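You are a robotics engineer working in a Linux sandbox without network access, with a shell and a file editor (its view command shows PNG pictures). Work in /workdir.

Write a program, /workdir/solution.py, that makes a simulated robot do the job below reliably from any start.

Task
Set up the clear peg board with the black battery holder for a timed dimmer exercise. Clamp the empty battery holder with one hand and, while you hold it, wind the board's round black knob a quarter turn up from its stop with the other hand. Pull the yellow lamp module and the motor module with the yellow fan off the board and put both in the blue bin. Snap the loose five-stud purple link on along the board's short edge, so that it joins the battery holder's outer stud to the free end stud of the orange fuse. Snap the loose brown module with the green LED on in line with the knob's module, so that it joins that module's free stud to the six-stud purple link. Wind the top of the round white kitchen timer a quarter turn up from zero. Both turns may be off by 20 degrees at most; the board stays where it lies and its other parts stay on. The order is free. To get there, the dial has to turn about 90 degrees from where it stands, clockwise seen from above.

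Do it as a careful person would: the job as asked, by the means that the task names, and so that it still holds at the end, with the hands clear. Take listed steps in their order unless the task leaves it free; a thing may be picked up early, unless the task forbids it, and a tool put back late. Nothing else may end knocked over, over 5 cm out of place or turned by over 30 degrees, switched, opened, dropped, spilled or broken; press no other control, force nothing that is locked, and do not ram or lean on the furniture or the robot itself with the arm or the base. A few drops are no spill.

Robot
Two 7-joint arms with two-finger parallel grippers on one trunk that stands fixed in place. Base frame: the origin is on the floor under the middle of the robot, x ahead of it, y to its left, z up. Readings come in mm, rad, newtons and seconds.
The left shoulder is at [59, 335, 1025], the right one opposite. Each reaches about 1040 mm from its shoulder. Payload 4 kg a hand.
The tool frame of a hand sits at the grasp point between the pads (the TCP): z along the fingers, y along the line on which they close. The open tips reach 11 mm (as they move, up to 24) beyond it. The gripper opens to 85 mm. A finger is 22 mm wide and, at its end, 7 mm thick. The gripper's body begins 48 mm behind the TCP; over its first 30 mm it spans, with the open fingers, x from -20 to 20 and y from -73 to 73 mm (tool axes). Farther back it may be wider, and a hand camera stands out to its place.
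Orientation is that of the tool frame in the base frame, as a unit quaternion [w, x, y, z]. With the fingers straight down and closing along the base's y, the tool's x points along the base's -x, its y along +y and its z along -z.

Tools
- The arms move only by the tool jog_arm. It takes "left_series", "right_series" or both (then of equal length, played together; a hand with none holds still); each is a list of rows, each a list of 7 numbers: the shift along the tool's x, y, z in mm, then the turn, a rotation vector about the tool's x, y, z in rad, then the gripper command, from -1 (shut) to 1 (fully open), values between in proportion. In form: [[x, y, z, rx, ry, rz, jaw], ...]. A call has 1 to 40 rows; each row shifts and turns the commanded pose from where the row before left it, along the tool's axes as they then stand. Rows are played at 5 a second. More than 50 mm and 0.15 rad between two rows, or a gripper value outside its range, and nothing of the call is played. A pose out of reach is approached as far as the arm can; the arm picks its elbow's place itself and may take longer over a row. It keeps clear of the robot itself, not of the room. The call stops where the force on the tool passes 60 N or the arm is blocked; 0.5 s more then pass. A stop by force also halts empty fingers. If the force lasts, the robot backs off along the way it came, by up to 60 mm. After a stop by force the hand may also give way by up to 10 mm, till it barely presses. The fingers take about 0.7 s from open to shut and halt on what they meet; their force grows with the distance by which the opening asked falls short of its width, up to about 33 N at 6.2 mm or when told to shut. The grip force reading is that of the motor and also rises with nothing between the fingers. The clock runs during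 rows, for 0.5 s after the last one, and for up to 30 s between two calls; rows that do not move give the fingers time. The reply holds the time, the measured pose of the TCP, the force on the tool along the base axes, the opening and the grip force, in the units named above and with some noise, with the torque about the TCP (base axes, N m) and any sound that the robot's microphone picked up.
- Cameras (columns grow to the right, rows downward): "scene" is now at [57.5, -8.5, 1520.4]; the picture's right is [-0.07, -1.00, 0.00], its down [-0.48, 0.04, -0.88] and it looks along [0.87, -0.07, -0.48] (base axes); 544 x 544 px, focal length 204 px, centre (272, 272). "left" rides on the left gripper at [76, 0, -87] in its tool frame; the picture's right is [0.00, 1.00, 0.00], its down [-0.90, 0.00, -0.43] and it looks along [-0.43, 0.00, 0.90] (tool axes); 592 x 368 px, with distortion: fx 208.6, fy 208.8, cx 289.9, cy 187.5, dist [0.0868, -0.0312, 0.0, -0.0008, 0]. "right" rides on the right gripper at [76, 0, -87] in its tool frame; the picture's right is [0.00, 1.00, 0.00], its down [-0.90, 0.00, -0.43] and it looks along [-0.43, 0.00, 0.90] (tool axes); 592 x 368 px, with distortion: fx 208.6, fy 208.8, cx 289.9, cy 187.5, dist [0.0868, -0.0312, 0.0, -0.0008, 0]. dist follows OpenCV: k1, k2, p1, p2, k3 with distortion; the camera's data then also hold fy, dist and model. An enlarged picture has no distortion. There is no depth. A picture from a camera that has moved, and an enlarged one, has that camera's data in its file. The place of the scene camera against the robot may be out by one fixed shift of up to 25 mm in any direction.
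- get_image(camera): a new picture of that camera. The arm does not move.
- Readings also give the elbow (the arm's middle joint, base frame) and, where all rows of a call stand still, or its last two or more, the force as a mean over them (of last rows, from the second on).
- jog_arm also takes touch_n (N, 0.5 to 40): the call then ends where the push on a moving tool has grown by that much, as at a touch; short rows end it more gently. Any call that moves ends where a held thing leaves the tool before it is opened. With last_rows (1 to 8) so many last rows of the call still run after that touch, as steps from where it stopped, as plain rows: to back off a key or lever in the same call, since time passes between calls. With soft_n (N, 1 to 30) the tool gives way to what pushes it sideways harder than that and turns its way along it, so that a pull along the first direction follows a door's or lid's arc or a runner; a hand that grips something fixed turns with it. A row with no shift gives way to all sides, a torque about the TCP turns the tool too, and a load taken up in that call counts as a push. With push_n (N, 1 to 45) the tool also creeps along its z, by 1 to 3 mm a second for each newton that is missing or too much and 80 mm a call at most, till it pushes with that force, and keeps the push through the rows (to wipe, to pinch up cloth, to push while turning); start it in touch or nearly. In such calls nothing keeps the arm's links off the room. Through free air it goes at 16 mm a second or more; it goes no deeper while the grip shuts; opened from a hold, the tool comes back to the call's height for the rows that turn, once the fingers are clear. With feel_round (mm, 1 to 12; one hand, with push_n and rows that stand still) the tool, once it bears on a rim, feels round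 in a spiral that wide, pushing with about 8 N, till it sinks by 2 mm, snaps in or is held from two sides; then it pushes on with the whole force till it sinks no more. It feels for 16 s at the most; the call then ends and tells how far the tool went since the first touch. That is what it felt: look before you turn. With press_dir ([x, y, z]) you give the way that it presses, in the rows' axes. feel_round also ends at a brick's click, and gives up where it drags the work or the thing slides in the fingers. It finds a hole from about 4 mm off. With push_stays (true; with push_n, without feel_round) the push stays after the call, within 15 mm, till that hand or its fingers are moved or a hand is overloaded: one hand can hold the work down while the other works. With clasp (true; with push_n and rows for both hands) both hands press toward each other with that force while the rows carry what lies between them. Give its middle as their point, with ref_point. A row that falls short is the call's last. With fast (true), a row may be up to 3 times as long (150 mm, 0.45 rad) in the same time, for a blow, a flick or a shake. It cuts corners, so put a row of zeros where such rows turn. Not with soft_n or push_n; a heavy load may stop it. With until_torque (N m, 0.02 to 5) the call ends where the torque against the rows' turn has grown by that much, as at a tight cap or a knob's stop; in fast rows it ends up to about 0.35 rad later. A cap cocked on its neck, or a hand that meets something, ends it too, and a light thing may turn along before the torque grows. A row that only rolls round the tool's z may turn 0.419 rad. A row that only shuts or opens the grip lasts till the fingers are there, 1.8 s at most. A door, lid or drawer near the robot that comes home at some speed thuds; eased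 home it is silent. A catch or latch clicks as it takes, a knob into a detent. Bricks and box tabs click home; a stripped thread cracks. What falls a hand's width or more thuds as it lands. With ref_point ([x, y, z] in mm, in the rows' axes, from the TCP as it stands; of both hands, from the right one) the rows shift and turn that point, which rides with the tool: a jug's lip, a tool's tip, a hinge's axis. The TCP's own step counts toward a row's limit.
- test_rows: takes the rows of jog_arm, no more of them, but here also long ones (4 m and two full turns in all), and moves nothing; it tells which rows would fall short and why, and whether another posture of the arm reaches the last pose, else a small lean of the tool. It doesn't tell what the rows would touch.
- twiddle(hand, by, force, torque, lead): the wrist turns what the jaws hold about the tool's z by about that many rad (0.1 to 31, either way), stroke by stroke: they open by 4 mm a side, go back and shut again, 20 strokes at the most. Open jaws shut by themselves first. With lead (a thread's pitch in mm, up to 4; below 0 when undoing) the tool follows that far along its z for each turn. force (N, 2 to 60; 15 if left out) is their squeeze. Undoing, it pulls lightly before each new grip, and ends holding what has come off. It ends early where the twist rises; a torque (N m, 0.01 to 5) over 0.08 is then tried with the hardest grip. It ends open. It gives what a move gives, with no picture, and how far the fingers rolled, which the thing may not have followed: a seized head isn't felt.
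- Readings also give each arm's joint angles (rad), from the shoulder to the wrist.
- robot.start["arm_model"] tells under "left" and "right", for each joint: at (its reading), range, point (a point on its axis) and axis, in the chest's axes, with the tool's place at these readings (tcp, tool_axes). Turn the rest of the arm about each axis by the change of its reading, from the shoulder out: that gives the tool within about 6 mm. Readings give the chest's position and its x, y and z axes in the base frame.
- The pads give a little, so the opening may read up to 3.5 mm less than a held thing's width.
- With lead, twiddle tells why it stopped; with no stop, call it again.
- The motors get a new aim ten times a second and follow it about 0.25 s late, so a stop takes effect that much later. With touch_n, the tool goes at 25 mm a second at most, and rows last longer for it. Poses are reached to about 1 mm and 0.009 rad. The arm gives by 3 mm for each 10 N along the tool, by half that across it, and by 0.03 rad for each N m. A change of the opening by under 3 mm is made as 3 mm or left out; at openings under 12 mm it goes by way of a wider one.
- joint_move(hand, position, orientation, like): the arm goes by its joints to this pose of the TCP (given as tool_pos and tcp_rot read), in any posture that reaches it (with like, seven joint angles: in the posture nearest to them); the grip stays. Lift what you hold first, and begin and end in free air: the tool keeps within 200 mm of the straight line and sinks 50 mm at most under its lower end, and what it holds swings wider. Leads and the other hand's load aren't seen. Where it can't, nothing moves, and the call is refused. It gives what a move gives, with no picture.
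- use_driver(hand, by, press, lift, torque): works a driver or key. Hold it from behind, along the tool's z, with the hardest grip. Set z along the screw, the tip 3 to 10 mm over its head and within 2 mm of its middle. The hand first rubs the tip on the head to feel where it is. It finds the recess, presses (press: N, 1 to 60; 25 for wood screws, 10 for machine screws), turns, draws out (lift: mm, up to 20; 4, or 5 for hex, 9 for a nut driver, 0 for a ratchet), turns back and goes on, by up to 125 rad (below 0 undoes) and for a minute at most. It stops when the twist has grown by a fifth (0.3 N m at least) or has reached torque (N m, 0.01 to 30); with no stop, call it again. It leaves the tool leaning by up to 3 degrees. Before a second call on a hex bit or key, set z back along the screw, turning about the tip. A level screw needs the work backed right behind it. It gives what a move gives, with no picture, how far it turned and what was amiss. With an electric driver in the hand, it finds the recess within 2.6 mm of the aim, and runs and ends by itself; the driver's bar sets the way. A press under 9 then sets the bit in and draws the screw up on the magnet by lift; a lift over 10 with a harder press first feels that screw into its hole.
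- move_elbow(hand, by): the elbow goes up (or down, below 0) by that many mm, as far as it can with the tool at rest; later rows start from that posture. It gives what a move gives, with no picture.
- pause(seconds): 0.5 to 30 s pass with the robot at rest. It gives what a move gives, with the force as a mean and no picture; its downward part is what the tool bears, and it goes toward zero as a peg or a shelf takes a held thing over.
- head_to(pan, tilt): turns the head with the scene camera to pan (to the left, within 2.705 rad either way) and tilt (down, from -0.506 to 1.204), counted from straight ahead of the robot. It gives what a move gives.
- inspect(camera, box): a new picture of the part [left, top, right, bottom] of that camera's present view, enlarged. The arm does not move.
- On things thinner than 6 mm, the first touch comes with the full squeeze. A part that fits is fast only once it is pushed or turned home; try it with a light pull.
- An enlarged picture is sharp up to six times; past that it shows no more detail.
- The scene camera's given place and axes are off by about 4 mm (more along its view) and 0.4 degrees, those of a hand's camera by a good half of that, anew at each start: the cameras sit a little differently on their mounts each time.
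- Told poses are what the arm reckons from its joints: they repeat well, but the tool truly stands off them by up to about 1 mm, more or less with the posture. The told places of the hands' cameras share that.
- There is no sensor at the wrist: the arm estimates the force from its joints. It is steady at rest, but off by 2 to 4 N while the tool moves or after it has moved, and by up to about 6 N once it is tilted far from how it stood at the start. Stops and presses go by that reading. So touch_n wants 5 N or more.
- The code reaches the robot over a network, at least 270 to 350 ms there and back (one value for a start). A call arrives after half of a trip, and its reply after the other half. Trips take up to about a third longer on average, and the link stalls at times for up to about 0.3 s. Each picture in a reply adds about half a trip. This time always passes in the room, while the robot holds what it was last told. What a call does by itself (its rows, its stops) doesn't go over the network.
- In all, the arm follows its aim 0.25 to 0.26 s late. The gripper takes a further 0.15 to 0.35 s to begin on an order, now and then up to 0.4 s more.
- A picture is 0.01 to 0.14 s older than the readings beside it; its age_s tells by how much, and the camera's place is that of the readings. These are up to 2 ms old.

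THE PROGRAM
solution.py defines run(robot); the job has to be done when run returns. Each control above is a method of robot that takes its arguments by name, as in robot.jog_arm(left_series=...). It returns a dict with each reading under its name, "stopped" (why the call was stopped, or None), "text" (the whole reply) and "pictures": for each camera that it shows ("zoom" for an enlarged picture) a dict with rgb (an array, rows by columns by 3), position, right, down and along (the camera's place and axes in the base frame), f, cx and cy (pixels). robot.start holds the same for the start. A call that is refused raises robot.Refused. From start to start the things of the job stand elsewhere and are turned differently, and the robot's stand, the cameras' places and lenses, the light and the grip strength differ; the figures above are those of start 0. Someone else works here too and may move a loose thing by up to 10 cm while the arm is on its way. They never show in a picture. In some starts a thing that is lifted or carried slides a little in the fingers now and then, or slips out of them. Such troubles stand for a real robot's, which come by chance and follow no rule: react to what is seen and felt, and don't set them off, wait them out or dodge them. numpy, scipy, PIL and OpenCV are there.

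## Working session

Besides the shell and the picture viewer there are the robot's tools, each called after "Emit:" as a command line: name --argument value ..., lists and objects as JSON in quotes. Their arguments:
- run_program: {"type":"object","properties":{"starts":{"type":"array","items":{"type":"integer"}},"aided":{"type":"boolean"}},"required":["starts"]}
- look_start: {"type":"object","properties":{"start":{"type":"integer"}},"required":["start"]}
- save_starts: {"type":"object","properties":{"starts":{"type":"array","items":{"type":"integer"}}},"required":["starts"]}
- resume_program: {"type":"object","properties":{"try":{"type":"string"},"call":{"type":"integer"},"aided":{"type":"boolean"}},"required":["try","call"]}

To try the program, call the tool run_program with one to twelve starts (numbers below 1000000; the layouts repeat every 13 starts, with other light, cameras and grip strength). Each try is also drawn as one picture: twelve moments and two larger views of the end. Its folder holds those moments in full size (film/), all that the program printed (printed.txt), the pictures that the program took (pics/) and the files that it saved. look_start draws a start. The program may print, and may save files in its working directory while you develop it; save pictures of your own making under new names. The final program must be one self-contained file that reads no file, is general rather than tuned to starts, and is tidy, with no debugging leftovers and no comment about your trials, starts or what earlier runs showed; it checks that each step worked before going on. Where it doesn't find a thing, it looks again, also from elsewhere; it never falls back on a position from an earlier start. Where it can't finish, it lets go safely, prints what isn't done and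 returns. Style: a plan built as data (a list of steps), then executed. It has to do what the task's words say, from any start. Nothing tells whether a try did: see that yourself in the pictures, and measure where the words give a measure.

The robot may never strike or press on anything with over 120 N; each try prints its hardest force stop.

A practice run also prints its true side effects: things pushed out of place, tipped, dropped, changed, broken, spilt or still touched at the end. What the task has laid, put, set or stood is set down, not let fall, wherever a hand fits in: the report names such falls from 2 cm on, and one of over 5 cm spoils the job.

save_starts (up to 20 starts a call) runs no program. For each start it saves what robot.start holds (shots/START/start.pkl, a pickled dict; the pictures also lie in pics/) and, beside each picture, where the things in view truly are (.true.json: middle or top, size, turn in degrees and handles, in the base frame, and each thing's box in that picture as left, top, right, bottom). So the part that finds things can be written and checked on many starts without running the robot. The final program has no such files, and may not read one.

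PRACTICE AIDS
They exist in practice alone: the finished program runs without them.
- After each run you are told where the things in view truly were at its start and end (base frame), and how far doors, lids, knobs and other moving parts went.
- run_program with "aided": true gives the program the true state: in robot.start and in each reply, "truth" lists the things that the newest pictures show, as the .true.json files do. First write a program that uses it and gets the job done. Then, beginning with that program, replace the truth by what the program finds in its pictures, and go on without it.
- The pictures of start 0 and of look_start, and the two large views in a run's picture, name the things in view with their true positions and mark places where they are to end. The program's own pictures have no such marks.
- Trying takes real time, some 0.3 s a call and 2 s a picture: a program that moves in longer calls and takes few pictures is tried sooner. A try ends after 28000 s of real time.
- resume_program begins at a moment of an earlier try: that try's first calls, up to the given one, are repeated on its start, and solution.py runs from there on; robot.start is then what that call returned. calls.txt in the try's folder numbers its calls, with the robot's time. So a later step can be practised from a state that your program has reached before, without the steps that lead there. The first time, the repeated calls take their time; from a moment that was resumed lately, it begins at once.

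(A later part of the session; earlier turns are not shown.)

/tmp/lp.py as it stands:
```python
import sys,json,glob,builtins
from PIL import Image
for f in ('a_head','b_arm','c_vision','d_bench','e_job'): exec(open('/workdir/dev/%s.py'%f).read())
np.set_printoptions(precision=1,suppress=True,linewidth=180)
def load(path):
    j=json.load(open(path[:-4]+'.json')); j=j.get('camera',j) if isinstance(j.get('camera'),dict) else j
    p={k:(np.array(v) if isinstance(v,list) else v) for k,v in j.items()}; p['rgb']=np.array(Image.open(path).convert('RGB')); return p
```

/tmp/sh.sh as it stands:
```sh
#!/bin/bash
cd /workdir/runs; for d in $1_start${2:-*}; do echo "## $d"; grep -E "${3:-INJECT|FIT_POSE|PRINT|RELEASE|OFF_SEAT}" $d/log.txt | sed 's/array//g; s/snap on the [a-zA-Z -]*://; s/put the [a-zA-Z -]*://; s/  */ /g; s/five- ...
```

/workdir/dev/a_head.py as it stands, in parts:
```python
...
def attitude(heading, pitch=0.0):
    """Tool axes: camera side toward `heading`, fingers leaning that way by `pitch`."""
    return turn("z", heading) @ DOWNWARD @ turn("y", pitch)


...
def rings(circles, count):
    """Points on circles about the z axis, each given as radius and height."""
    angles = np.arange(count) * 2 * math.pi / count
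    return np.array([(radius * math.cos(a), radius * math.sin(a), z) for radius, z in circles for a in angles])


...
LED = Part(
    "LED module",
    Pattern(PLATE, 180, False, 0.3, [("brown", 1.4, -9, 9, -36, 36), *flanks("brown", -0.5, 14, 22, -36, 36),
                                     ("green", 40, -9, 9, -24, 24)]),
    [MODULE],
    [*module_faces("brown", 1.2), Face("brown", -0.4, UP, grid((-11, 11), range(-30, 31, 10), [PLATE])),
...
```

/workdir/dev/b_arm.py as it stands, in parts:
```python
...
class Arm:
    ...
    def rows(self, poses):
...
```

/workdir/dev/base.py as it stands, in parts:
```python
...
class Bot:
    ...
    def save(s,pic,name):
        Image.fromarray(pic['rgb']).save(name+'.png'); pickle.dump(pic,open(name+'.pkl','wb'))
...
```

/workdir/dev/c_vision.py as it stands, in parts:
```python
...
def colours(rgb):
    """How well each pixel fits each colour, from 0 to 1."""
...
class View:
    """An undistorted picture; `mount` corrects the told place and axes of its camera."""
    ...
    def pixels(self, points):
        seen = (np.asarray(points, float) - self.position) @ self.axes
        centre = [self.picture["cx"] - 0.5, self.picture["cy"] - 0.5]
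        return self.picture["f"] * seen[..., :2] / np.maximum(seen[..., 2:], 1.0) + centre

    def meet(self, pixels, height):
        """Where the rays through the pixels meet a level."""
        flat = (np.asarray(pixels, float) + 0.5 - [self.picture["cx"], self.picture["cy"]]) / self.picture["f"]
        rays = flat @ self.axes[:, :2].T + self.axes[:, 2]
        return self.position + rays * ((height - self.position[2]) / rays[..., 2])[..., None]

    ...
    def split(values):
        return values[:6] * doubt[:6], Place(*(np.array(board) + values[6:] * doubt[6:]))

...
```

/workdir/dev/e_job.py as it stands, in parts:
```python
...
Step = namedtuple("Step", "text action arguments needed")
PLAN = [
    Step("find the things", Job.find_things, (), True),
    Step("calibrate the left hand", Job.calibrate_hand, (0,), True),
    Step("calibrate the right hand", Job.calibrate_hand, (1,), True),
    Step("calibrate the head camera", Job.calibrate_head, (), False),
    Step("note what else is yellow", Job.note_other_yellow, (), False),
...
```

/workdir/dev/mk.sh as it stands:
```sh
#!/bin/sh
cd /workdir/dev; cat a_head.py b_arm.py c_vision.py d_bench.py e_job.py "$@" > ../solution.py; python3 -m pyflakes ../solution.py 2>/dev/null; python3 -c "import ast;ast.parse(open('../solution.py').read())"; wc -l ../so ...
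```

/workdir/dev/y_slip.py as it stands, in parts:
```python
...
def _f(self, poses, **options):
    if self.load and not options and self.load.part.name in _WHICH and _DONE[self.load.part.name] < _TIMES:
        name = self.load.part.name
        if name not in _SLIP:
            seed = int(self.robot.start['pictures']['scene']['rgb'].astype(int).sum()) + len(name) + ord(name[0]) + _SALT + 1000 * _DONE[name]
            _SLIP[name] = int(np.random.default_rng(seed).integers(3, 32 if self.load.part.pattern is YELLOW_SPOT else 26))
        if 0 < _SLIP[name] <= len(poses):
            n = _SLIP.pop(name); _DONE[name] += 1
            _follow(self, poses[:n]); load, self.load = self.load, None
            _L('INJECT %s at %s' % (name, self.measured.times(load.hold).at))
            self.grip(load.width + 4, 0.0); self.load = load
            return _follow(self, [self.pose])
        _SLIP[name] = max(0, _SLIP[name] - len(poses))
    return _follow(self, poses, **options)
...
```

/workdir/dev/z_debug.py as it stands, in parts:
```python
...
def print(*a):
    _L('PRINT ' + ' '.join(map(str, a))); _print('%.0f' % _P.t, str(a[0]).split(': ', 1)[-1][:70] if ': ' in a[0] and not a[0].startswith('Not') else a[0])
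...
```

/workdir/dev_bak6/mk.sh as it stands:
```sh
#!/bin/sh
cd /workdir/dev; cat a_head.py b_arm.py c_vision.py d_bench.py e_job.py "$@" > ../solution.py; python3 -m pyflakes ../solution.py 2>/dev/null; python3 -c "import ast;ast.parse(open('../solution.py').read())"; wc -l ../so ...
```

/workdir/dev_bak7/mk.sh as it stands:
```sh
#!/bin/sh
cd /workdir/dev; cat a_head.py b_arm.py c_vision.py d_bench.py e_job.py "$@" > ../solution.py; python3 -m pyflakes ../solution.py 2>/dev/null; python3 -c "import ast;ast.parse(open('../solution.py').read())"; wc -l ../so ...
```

```bash
/tmp/sh.sh 062 '*' 'INJECT|FIT_POSE|PRINT|RELEASE' 26; sed -n '/^11[3-7] /p' /workdir/runs/062_start2016/log.txt | cut -c1-200
```

```text
## 062_start2013
103 240.7 INJECT link at [572.7 281. 931.9]
120 267.6 FIT_POSE (4, 1.42, ([570.2, 279. , 899.9, 0. ]), ([574.4, 280.3, 900.1]), 1, -1, ([573, 280, 905], -1, 0))
126 281.3 INJECT link at [573.7 281.1 915.3]
145 312.1 FIT_POSE (4, 1.42, ([571.4, 277.9, 899.9, -3. ]), ([575.2, 280.6, 899.9]), 1, -2, ([574, 280, 905], -2, 0))
153 331.4 INJECT link at [551.9 249. 961.2]
170 358.2 FIT_POSE (4, 1.34, ([563.5, 264.7, 899.9, 43.5]), ([567.6, 268.1, 908.9]), 162, 44, ([566, 267, 905], -135, 155))
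179 399.8 RELEASE link [607.2 259.5 958.8] err [92.3 62.9 47.5]
197 434.2 FIT_POSE (4, 1.47, ([567.1, 276.1, 899.9, 60. ]), ([569.8, 279.8, 899.5]), 3, 59, ([569, 279, 905], 59, 0))
210 461.9 RELEASE link [513.9 196.2 912.5] err [-0.1 -0.3 1.2]
230 500.8 INJECT LED at [472.7 -93.9 958.8]
247 528.8 FIT_POSE (4, 0.95, ([ 458.9, -104.3, 899.9, 15. ]), ([ 459.2, -104.5, 900.3]), 3, -163, ([459, -104, 907], 17, 1))
254 557.4 INJECT LED at [ 450. -126.6 970.5]
271 584.5 FIT_POSE (4, 0.97, ([ 452.2, -123.5, 899.9, 27. ]), ([ 452.1, -123. , 899.4]), 2, 28, ([452, -123, 906], 28, 0))
278 607.1 INJECT LED at [ 452.3 -122.1 915.9]
297 637.6 FIT_POSE (4, 0.96, ([ 452.3, -122.2, 899.9, 27. ]), ([ 452.8, -122.5, 899.4]), 2, -151, ([452, -122, 906], 29, 0))
311 673.5 RELEASE LED [542.7 27.3 912.6] err [-0.2 -0.7 1.3]
325 702.4 PRINT All steps are done.
## 062_start2015
103 244.7 INJECT link at [670.4 280.8 923.7]
122 275.1 FIT_POSE (4, 1.45, ([668.7, 278. , 899.4, 6. ]), ([673.5, 280. , 899.2]), 2, 6, ([672, 280, 905], 6, 0))
130 293.4 INJECT link at [632.9 225.4 971.4]
147 320.5 FIT_POSE (4, 1.32, ([632.5, 230.9, 899.4, 85.5]), ([638.5, 230.9, 909.1]), 161, 85, ([637, 233, 905], -95, 155))
154 354.3 INJECT link at [595.9 235.3 962.1]
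172 385.2 FIT_POSE (4, 1.31, ([588.5, 267.6, 899.4, 99. ]), ([591.5, 272.1, 908.3]), 160, 99, ([590, 270, 905], -81, 155))
183 440.3 RELEASE link [702.7 281.2 952.9] err [90.6 84. 41.1]
200 472.1 FIT_POSE (4, 1.4, ([683.7, 234.5, 899.4, 99. ]), ([687.5, 236.7, 899.6]), 6, -80, ([686, 237, 905], 100, 0))
213 500 RELEASE link [613.7 198. 913.1] err [ 1.5 -0.2 1.3]
233 538.5 INJECT LED at [ 554.2 -120.5 955.5]
250 567.1 FIT_POSE (4, 0.9, ([ 608.6, -107.1, 899.4, 27. ]), ([ 609.3, -106.8, 899.7]), 6, 26, ([607, -107, 906], 26, 0))
255 585.4 INJECT LED at [ 608.5 -107.6 958. ]
272 613.6 FIT_POSE (4, 0.85, ([651.6, -84.8, 899.4, 3. ]), ([649. , -84.4, 901.9]), 5, 8, ([648, -84, 909], 8, 4))
277 632.1 INJECT LED at [648.7 -84.1 937.4]
294 660.1 FIT_POSE (4, 0.86, ([648.1, -85.4, 899.4, 177. ]), ([645.6, -84.5, 902. ]), 5, -177, ([644, -84, 909], 3, 4))
302 690.9 RELEASE LED [ 539.8 -150.4 899.5] err [-100. -180.1 -12.4]
318 717.1 FIT_POSE (4, 0.87, ([ 541.6, -152.2, 899.4, 117. ]), ([ 542.7, -151.6, 899.8]), 3, 120, ([541, -150, 906], -60, 0))
337 763.1 RELEASE LED [641.5 30.5 913.2] err [0.8 0.2 1.4]
351 793.3 PRINT All steps are done.
## 062_start2016
102 245.1 INJECT link at [651.7 311.8 923.7]
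116 265.9 PRINT the left arm stopped: stopped in row 16 (left hand): the force on the tool passed its limit at 60 N (the readings are from after the s
130 287.2 FIT_POSE (4, 1.34, ([648.1, 310.1, 899.4, 0. ]), ([652.9, 312.6, 898.8]), 3, 0, ([652, 312, 905], 0, 0))
138 306.4 INJECT link at [639.2 292.6 956.8]
155 332.7 FIT_POSE (4, 1.47, ([640.9, 290.9, 899.4, 28.5]), ([640.7, 289.7, 904.8]), 6, 22, ([640, 291, 911], 21, 12))
160 352.6 INJECT link at [641.3 289.4 941.1]
177 379.4 FIT_POSE (4, 1.46, ([643.8, 288.7, 899.4, 30. ]), ([643.6, 289. , 904.9]), 6, -156, ([642, 290, 911], 23, 12))
185 407.9 RELEASE link [651.2 311.9 899.6] err [ 57.8 84.2 -11.9]
201 434 FIT_POSE (4, 1.4, ([646.6, 308.6, 899.4, 90. ]), ([651.4, 312. , 899.4]), 1, 89, ([651, 312, 905], 90, 0))
214 461.4 RELEASE link [593. 229.1 912.8] err [0.2 0.2 1.3]
234 502 INJECT LED at [620.7 61.7 983. ]
251 529.7 FIT_POSE (4, 0.32, ([612.9, 94.1, 899.4, 115.5]), ([600.8, 86.6, 910.3]), 151, -74, ([615, 94, 912], -75, 162))
269 559.8 FIT_POSE (4, 0.31, ([597.9, 88.1, 899.4, 96. ]), ([603.1, 94. , 916.9]), 140, 107, ([615, 94, 912], -75, 162))
287 590.2 FIT_POSE (4, 0.31, ([606.9, 95.6, 899.4, 111. ]), ([610.9, 95.4, 920.1]), 151, 99, ([615, 94, 912], -75, 162))
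298 619.6 FIT_POSE (4, 0.31, ([599.4, 88.1, 899.4, 100.5]), ([603.5, 87.9, 914.7]), 145, -80, ([615, 94, 912], -75, 162))
309 649.6 FIT_POSE (4, 0.3, ([597.9, 88.1, 899.4, 94.5]), ([602.9, 94. , 917. ]), 138, 109, ([615, 94, 912], -75, 162))
319 679.3 FIT_POSE (4, 0.32, ([608.4, 88.1, 899.4, 111. ]), ([598.3, 92.7, 915.3]), 149, 100, ([615, 94, 912], -75, 162))
329 708.9 FIT_POSE (4, 0.32, ([602.4, 92.6, 899.4, 108. ]), ([611.9, 90. , 919.7]), 151, -66, ([615, 94, 912], -75, 162))
340 741.7 FIT_POSE (4, 0.31, ([609.9, 94.1, 899.4, 115.5]), ([601.1, 93.2, 915.7]), 148, 103, ([615, 94, 912], -75, 162))
351 773.6 FIT_POSE (4, 0.32, ([605.4, 91.1, 899.4, 120. ]), ([598.2, 93. , 914.9]), 148, 99, ([615, 94, 912], -75, 162))
373 839.1 FIT_POSE (4, 0.31, ([605.4, 94.1, 899.4, 114. ]), ([613.5, 90.1, 917.5]), 153, -68, ([615, 94, 912], -75, 162))
373 839.1 PRINT the LED is nowhere to be seen
406 896.6 FIT_POSE (4, 0.31, ([597.9, 89.6, 899.4, 93. ]), ([597.7, 93.5, 915. ]), 147, 100, ([615, 94, 912], -75, 162))
424 926.1 FIT_POSE (4, 0.32, ([608.4, 95.6, 899.4, 114. ]), ([600.4, 92.4, 914.9]), 156, 103, ([615, 94, 912], -75, 162))
435 954.5 FIT_POSE (4, 0.31, ([599.4, 89.6, 899.4, 100.5]), ([613.3, 90.1, 916.9]), 153, -68, ([615, 94, 912], -75, 162))
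456 1013.5 FIT_POSE (4, 0.32, ([606.9, 86.6, 899.4, 111. ]), ([613.6, 90. , 917.1]), 151, -68, ([615, 94, 912], -75, 162))
116 265.9   jog l n=16  p=[ 644.5  367.9 1074.4] F=[-2.8 -0.7  1.5] w=84.8 g=0 q7=-1.15 sw=-0.02 16 (left hand): the force on the tool passed its limit at 60 
116 265.9 PRINT snap on the five-stud link: the left arm stopped: stopped in row 16 (left hand): the force on the tool passed its limit at 60 N (the readings are from after the stop); the commanded po
117 270.0   jog l n=15  p=[ 299.5  470.3 1178.5] F=[-0.5  1.5 -0.8] w=84.8 g=0 q7=0.53 sw=0.03  
```

View /workdir/runs/062_start2016/film.png

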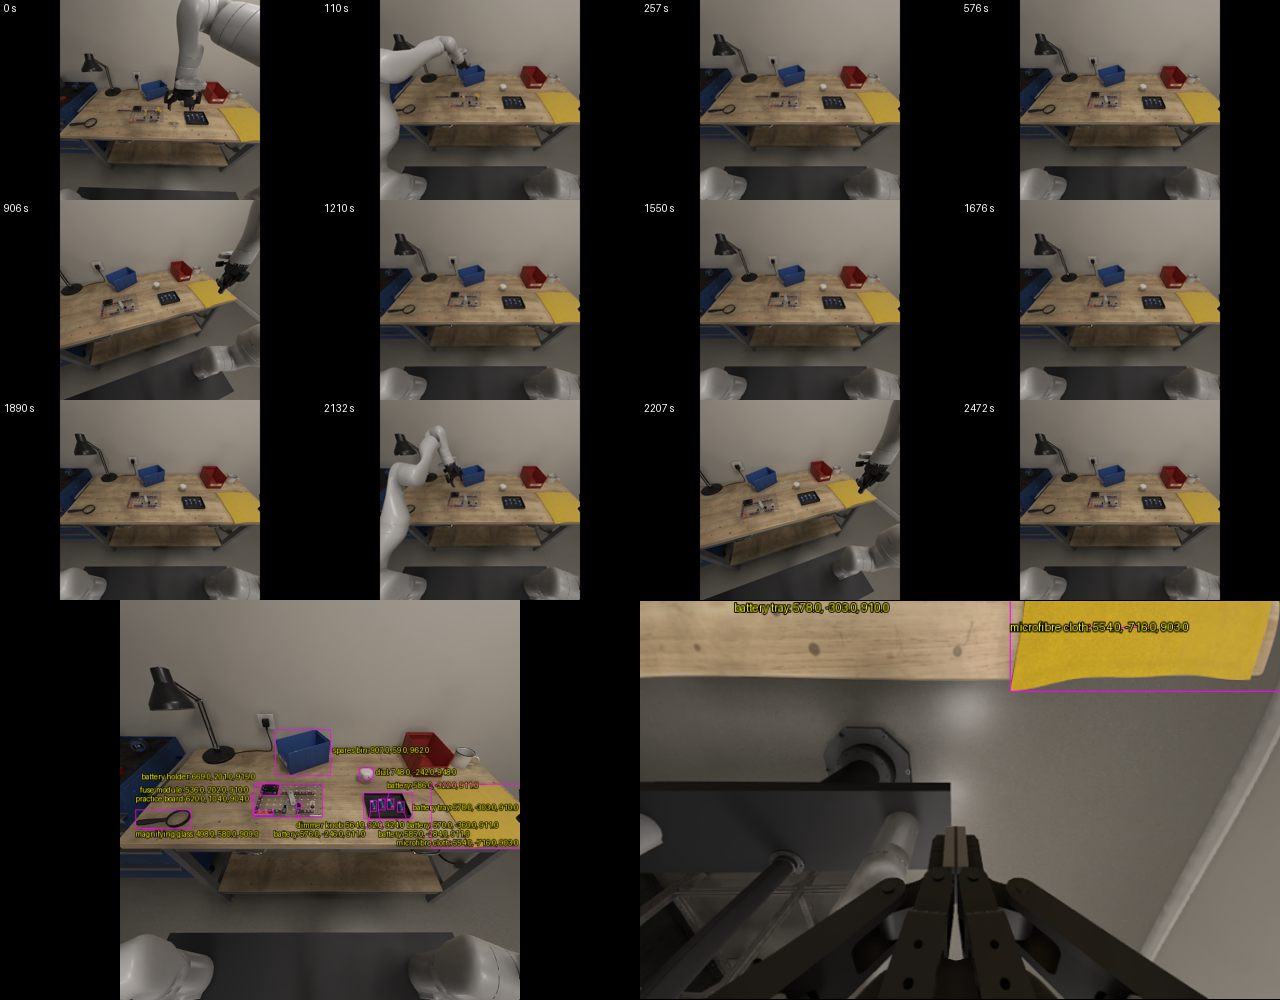

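```bash
cd /workdir; ls shots | tr '\n' ' '; cat > /tmp/q26.py <<'EOF'
exec(open('/tmp/lp.py').read()); import pickle
ims=[]
for s in range(13):
    f=glob.glob('/workdir/shots/%d/start.pkl'%s)
    if not f: continue
    p=pickle.load(open(f[0],'rb'))['pictures']['scene']
    im=cv2.resize(p['rgb'][60:330,0:300],None,fx=1.1,fy=1.1); cv2.putText(im,str(s),(5,20),0,0.7,(255,255,0),2); ims.append(im)
while len(ims)%5: ims.append(ims[0]*0)
Image.fromarray(np.vstack([np.hstack(ims[i:i+5]) for i in range(0,len(ims),5)])).save('/tmp/o.png')
EOF
python3 /tmp/q26.py; python3 -c "
import json,glob
n=set()
for f in glob.glob('/workdir/shots/*/pics/*.true.json'):
    j=json.load(open(f)); j=j if isinstance(j,list) else j.get('things',j)
    n|={t['name'] for t in j}
print(n)"
```

```text
0 1 10 11 12 2 3 4 5 6 7 8 9 {'fan key', 'spares bin', 'dial', 'green led module', 'six-stud link', 'dimmer module', 'magnifying glass', 'fuse module', 'lamp switch module', 'practice board', 'lamp module', 'dimmer knob', 'medium link', 'battery holder', 'push key module', 'fan motor', 'fan', 'battery'}
```

View /tmp/o.png

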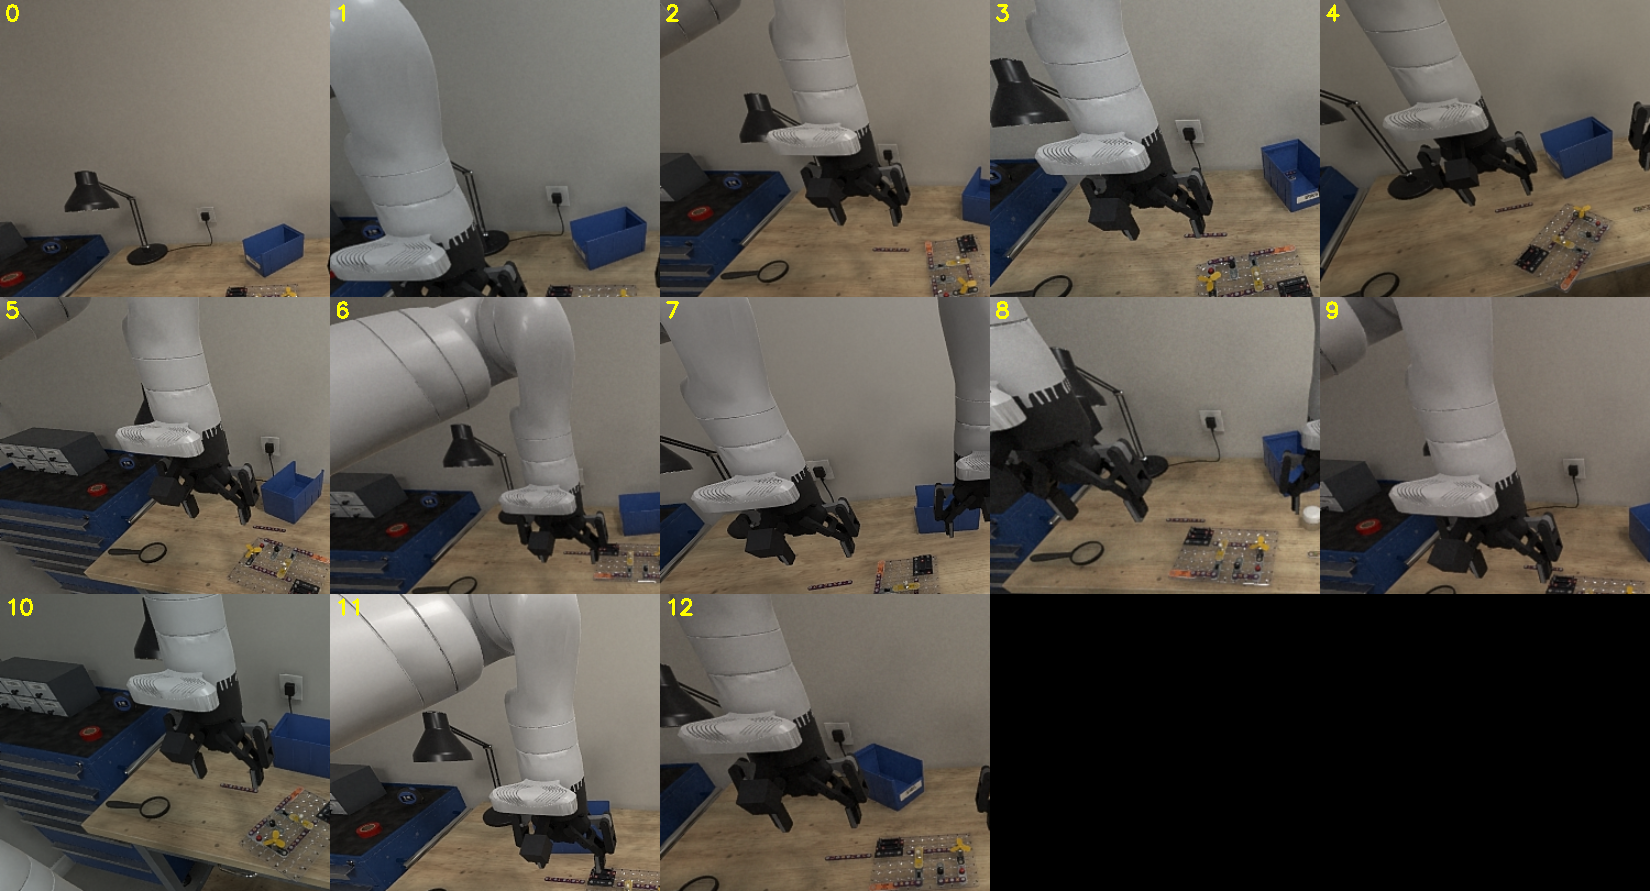

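```bash
cat > /tmp/q27.py <<'EOF'
exec(open('/tmp/lp.py').read()); import pickle
ims=[]
for run in ('061_start2015','061_start2016','061_start2013','061_start2018'):
    f=sorted(glob.glob('/workdir/runs/%s/pics/*_scene.png'%run))
    f=[x for x in f if not x.split('/')[-1].startswith('000')][0]
    p=load(f); im=cv2.resize(p['rgb'][60:260,10:210],None,fx=2.5,fy=2.5,interpolation=cv2.INTER_CUBIC)
    for i in range(0,200,20):
        cv2.putText(im,str(i+10),(int(i*2.5),12),0,0.4,(255,255,0),1); cv2.putText(im,str(i+60),(0,int(i*2.5)+4),0,0.4,(255,255,0),1)
        for k in range(0,200,20): cv2.circle(im,(int(i*2.5),int(k*2.5)),1,(0,255,0),-1)
    ims.append(im); print(f)
Image.fromarray(np.vstack([np.hstack(ims[:2]),np.hstack(ims[2:])])).save('/tmp/o.png')
EOF
python3 /tmp/q27.py; cd /workdir; python3 - <<'EOF'
import json,glob
for s in range(13):
    for f in glob.glob('/workdir/shots/%d/pics/*.true.json'%s):
        j=json.load(open(f)); j=j if isinstance(j,list) else j.get('things',j)
        m=[t['centre'] for t in j if t['name']=='magnifying glass']
        if m: print(s,m[0]); break
EOF
```

```text
/workdir/runs/061_start2015/pics/008_scene.png
/workdir/runs/061_start2016/pics/007_scene.png
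/workdir/runs/061_start2013/pics/008_scene.png
/workdir/runs/061_start2018/pics/008_scene.png
0 [548.0, 680.0, 909.0]
```

View /tmp/o.png

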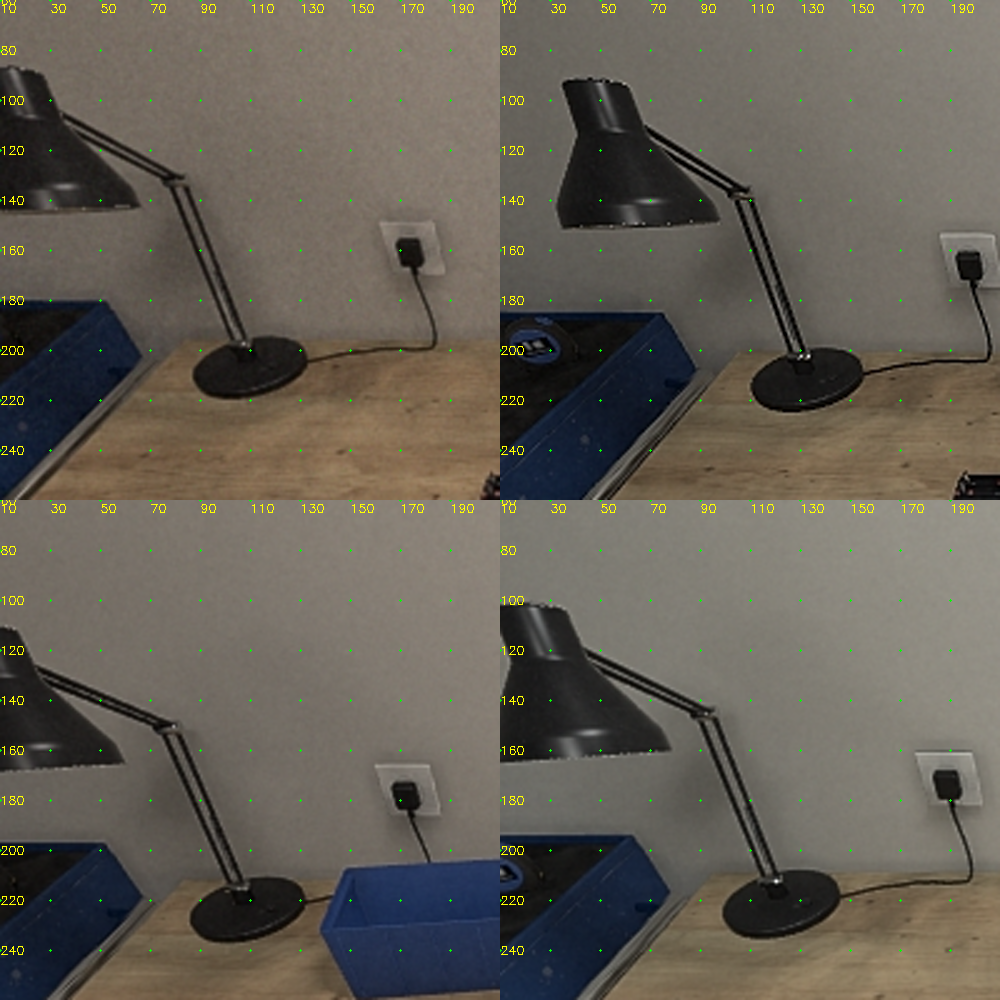

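```bash
cat > /tmp/q28.py <<'EOF'
exec(open('/tmp/lp.py').read())
F=['061_start2015/pics/008','061_start2016/pics/007','061_start2013/pics/008','061_start2018/pics/008']
V=[View(load('/workdir/runs/%s_scene.png'%f),np.zeros(6)) for f in F]
M=np.array([[548,680,0],[498,580,0],[448,680,0],[448,630,0]],float)
for v,px,m in zip(V,[(110,206.5),(132,211),(109,223),(122,221)],M): print('base',v.meet(np.array(px),908),v.meet(np.array(px),908)-m)
for name,px in (('rim right',[(65,143),(97,148),(59,165),(78,160)]),('elbow',[(80,132),(106,137),(77,151),(92,146)]),('neck',[(35,108),(68,113),(25,128),(44,121)]),('top right',[(26,88),(60,93),(16,111),(35,103)])):
    r=least_squares(lambda P:np.concatenate([v.pixels(P+m)-p for v,p,m in zip(V,px,M)]),[200,-50,1300]); print(name,r.x,'L1',r.x+M[1],r.fun)
for z in (1250,1280,1310): print(z,V[1].meet(np.array([[33,147],[97,148],[60,151]]),z))
EOF
python3 /tmp/q28.py; grep -h "magnifying" /workdir/runs/0[45]*/printed.txt | head -2; cd /workdir/runs; for d in 059_*; do grep -m1 -o "red bin': array([^)]*)" <(grep SURVEY $d/log.txt | tail -1) | sed "s/^/$(( ${d#*start} % 13 )) /"; done
```

```text
base [971.9 648.7 908. ] [423.9 -31.3 908. ]
base [952.9 573.5 908. ] [454.9  -6.5 908. ]
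base [880.2 650.5 908. ] [432.2 -29.5 908. ]
base [880.5 581.  908. ] [432.5 -49.  908. ]
rim right [ 335.4  -62.1 1186.9] L1 [ 833.4  517.9 1186.9] [ 2.5 -0.9  2.   4.5  1.9 -2.4 -6.1 -1.2]
elbow [ 569.    35.6 1141.4] L1 [1067.   615.6 1141.4] [ 1.5 -0.5  2.   3.6  1.9 -1.9 -5.2 -1.1]
neck [ 355.9  -13.4 1277.2] L1 [ 853.9  566.6 1277.2] [ 1.6 -1.9  1.4  3.5  2.5 -1.9 -5.3  0.3]
top right [ 366.5  -10.1 1318.7] L1 [ 864.5  569.9 1318.7] [ 2.2 -0.2  1.7  5.1  2.  -3.6 -5.5 -1.1]
1250 [[ 703.1  589.1 1250. ]
 [ 696.6  427.9 1250. ]
 [ 677.7  507.8 1250. ]]
1280 [[ 620.2  515.1 1280. ]
 [ 614.4  374.1 1280. ]
 [ 597.9  444.  1280. ]]
1310 [[ 537.2  441.1 1310. ]
 [ 532.3  320.4 1310. ]
 [ 518.2  380.2 1310. ]]
1 red bin': array([ 898. , -565. ,  899.8,  266.2])
2 red bin': array([ 901. , -513.5,  899.3,  266.5])
3 red bin': array([ 846. , -514. ,  899.7,  266.2])
4 red bin': array([ 848. , -564.5,  899.6,  266.2])
5 red bin': array([ 849. , -512. ,  899.2,  266.5])
7 red bin': array([ 849. , -462.5,  899.6,  266. ])
10 red bin': array([ 849.5, -512. ,  899.3,  266.8])
9 red bin': array([ 900. , -515. ,  899.4,  266.2])
8 red bin': array([ 896. , -513.5,  899.5,  266. ])
```

```bash
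cd /workdir/dev && cat > y_lamp.py <<'EOF'


def _lamp(job):
    arm = job.arms[0]
    for at, h in (((380, 520, 1300), 0), ((420, 200, 1300), 45)):
        job.robot.joint_move(hand='left', position=list(map(float, at)), orientation=np.roll(Rotation.from_matrix(attitude(h, 75)).as_quat(), 1).tolist())
        job.robot.get_image(camera='left')
PLAN[:] = [Step('lamp', _lamp, (), False)]
ATTEMPTS = 1
EOF
./mk.sh y_lamp.py
```

```text
1785 ../solution.py
```

Emit:
run_program --starts '[2016]' --aided true

```text
start 2016: the program ran to its end; ended at 22 s after 4 calls; force stops 0; side effects: none; picture: runs/063_start2016/film.png
truly, at the start (base frame, mm): battery holder middle [669.0, 200.0, 915.0], turned -90.0 degrees; dimmer knob middle [564.0, 60.0, 924.0], turned to 0.0 degrees (shut 0.0, open 270.0); lamp module middle [620.0, 116.0, 928.0], turned -90.0 degrees; spares bin middle [907.0, 59.0, 962.0], turned -150.0 degrees; fan motor middle [620.0, 4.0, 929.0], turned -90.0 degrees; practice board middle [620.0, 102.0, 904.0], turned -90.0 degrees; dial middle [748.0, -242.0, 948.0], turned to 0.0 degrees (shut 0.0, open 355.0); green led module middle [520.0, -118.0, 906.0], turned 0.0 degrees; medium link middle [536.0, 32.0, 917.0], turned -90.0 degrees; magnifying glass middle [498.0, 580.0, 909.0], turned -80.0 degrees; fan key middle [564.0, 4.0, 920.0], slid to -0.0 (shut 0.0, open 3.0); push key module middle [564.0, 4.0, 911.0], turned -90.0 degrees; fan middle [620.0, 4.0, 950.0], turned to -0.0 degrees (shut 0.0, open 360.0); battery middle [576.0, -246.0, 911.0], turned 0.0 degrees; dimmer module middle [564.0, 60.0, 911.0], turned -90.0 degrees; battery middle [585.0, -284.0, 911.0], turned 2.0 degrees
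truly, at the end (base frame, mm): battery holder middle [669.0, 200.0, 915.0], turned -90.0 degrees; dimmer knob middle [564.0, 60.0, 924.0], turned to 0.0 degrees (shut 0.0, open 270.0); spares bin middle [907.0, 59.0, 962.0], turned -150.0 degrees; fan motor middle [620.0, 4.0, 929.0], turned -90.0 degrees; practice board middle [620.0, 102.0, 904.0], turned -90.0 degrees; dial middle [748.0, -242.0, 948.0], turned to 0.0 degrees (shut 0.0, open 355.0); green led module middle [520.0, -118.0, 906.0], turned 0.0 degrees; medium link middle [536.0, 32.0, 917.0], turned -90.0 degrees; fan key middle [564.0, 4.0, 920.0], slid to -0.0 (shut 0.0, open 3.0); push key module middle [564.0, 4.0, 911.0], turned -90.0 degrees; fan middle [620.0, 4.0, 950.0], turned to -0.0 degrees (shut 0.0, open 360.0); battery middle [576.0, -246.0, 911.0], turned 0.0 degrees; dimmer module middle [564.0, 60.0, 911.0], turned -90.0 degrees; medium link middle [536.0, 144.0, 917.0], turned -90.0 degrees; fuse module middle [536.0, 200.0, 910.0], turned -90.0 degrees; battery middle [585.0, -284.0, 911.0], turned 2.0 degrees
truly, parts that move: dimmer knob turns from 0 (shut) to 270 (open) degrees: 0 at the start, 0 to 0 on the way, 0 at the end; dial turns from 0 (shut) to 355 (open) degrees: 0 at the start, 0 to 0 on the way, 0 at the end; fan key slides from 0 (shut) to 3 (open) mm: -0 at the start, -0 to -0 on the way, -0 at the end; fan turns from 0 (shut) to 360 (open) degrees: -0 at the start, -0 to -0 on the way, -0 at the end
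All steps are done.
```

```bash
ls /workdir/runs/063_start2016/pics | tr '\n' ' '; cat > /tmp/q29.py <<'EOF'
exec(open('/tmp/lp.py').read())
fs=sorted(glob.glob('/workdir/runs/063_start2016/pics/*_left.png'))[-2:]
ims=[]
for f in fs:
    p=load(f); v=View(p,np.zeros(6)); im=p['rgb'].copy()
    for r,z in ((80,1240),(30,1380)):
        for q in rings([(r,z)],16)+[700,520,0]: cv2.circle(im,tuple(int(x) for x in v.pixels(q)),1,(0,255,0),-1)
    ims.append(cv2.resize(im,None,fx=1.4,fy=1.4))
Image.fromarray(np.hstack(ims)).save('/tmp/o.png')
EOF
python3 /tmp/q29.py
```

```text
000_left.json 000_left.png 000_right.json 000_right.png 000_scene.json 000_scene.png 003_left.json 003_left.png 006_left.json 006_left.png 
```

View /tmp/o.png

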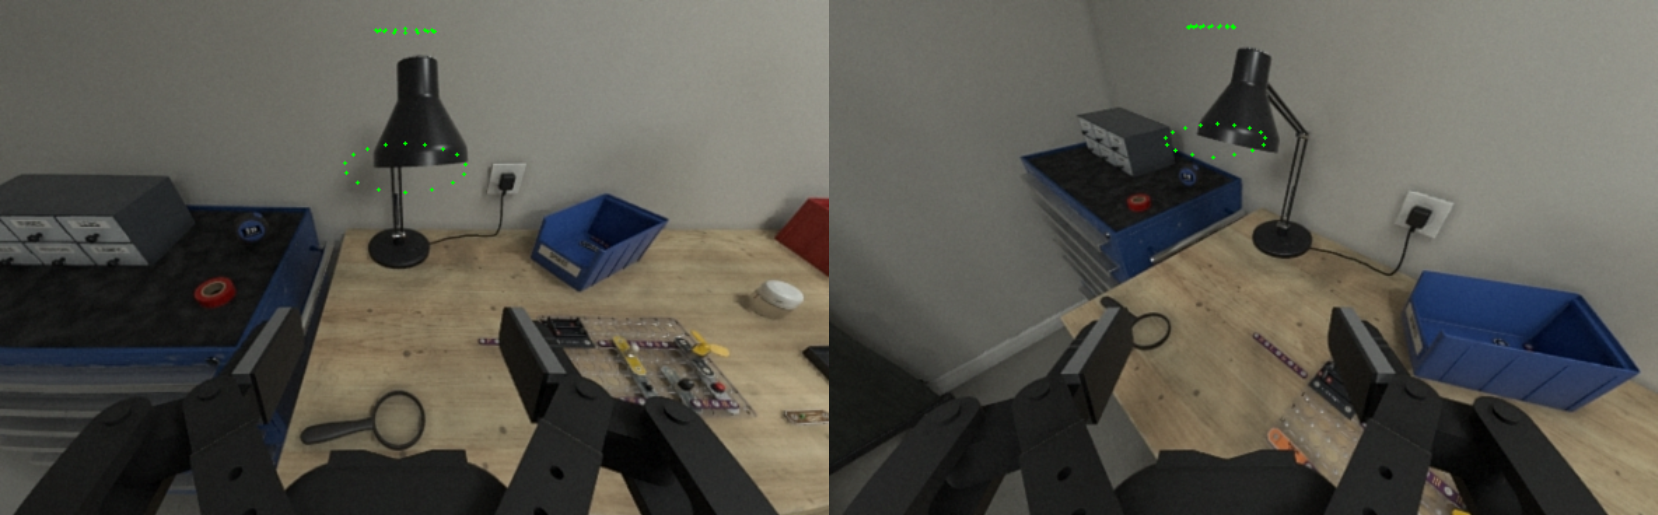

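```bash
cat > /tmp/q30.py <<'EOF'
exec(open('/tmp/lp.py').read())
fs=sorted(glob.glob('/workdir/runs/063_start2016/pics/*_left.png'))[-2:]
P=[load(f) for f in fs]; V=[View(p,np.zeros(6)) for p in P]
def und(p,px):
    K=np.array([[p['f'],0,p['cx']],[0,p['fy'],p['cy']],[0,0,1]]); return cv2.undistortPoints(np.array([[px]],float),K,np.array(p['dist']),P=K)[0,0]
for name,px in (('top',[(418,58),(424,50)]),('rim',[(420,157),(410,140)]),('base',[(398,246),(453,238)]),('elbow',[(396,130),(474,135)])):
    q=[und(p,np.array(x)/1.4) for p,x in zip(P,px)]
    r=least_squares(lambda X:np.concatenate([v.pixels(X)-a for v,a in zip(V,q)]),[700,500,1200]); print(name,r.x,r.fun,'r',46/1.4/P[0]['f']*((r.x-V[0].position)@V[0].axes[:,2]))
EOF
python3 /tmp/q30.py
```

```text
top [ 765.1  504.6 1343.6] [-0.  -0.1 -0.   0.1] r 58.81183895515913
rim [ 732.8  499.  1233.5] [ 0.   0.8  0.2 -0.8] r 66.27574581722706
base [955.5 539.4 902.1] [ 0.   0.4  0.2 -0.4] r 126.90399075373804
elbow [ 985.3  539.8 1184. ] [ 0.2  3.6  0.7 -3.6] r 101.51555004404368
```

```bash
cd /workdir/runs; for d in 0[45]?_start*; do l=$(( ${d#*start} % 13 )); [ -f $d/log.txt ] && grep -m1 -o "red bin': array([^)]*)" <(grep SURVEY $d/log.txt | tail -1) | sed "s/^/$l /"; done | sort -n | awk '!s[$1]++' | grep -E "^(0|6|11|12) "; cat > /tmp/q31.py <<'EOF'
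exec(open('/tmp/lp.py').read()); import pickle
F=pickle.load(open('/workdir/runs/062_start2016/fits.pkl','rb'))
s=[f for f in F if f['part']==LED.name][0]; c=np.array(s['truth']['centre']); rows=[[],[]]
for p,m in s['views']:
    v=View(p,m); q=v.pixels(c); h=p['f']/np.linalg.norm(v.position-c)*70; k=200/h
    im=cv2.warpAffine(p['rgb'],np.array([[k,0,200-q[0]*k],[0,k,200-q[1]*k]]),(400,400),flags=cv2.INTER_CUBIC)
    rows[0].append(im); rows[1].append(np.repeat((colours(im.astype(np.float32))['white']*255).astype(np.uint8)[...,None],3,2))
Image.fromarray(np.vstack([np.hstack(r) for r in rows])).save('/tmp/o.png'); print(len(F))
EOF
python3 /tmp/q31.py
```

```text
0 red bin': array([ 934. , -478.5,  900. ,  265.2])
6 red bin': array([ 898.5, -512.5,  899.7,  266.5])
11 red bin': array([ 849. , -463.5,  899.2,  267. ])
12 red bin': array([ 901.5, -515.5,  900.3,  266.5])
69
```

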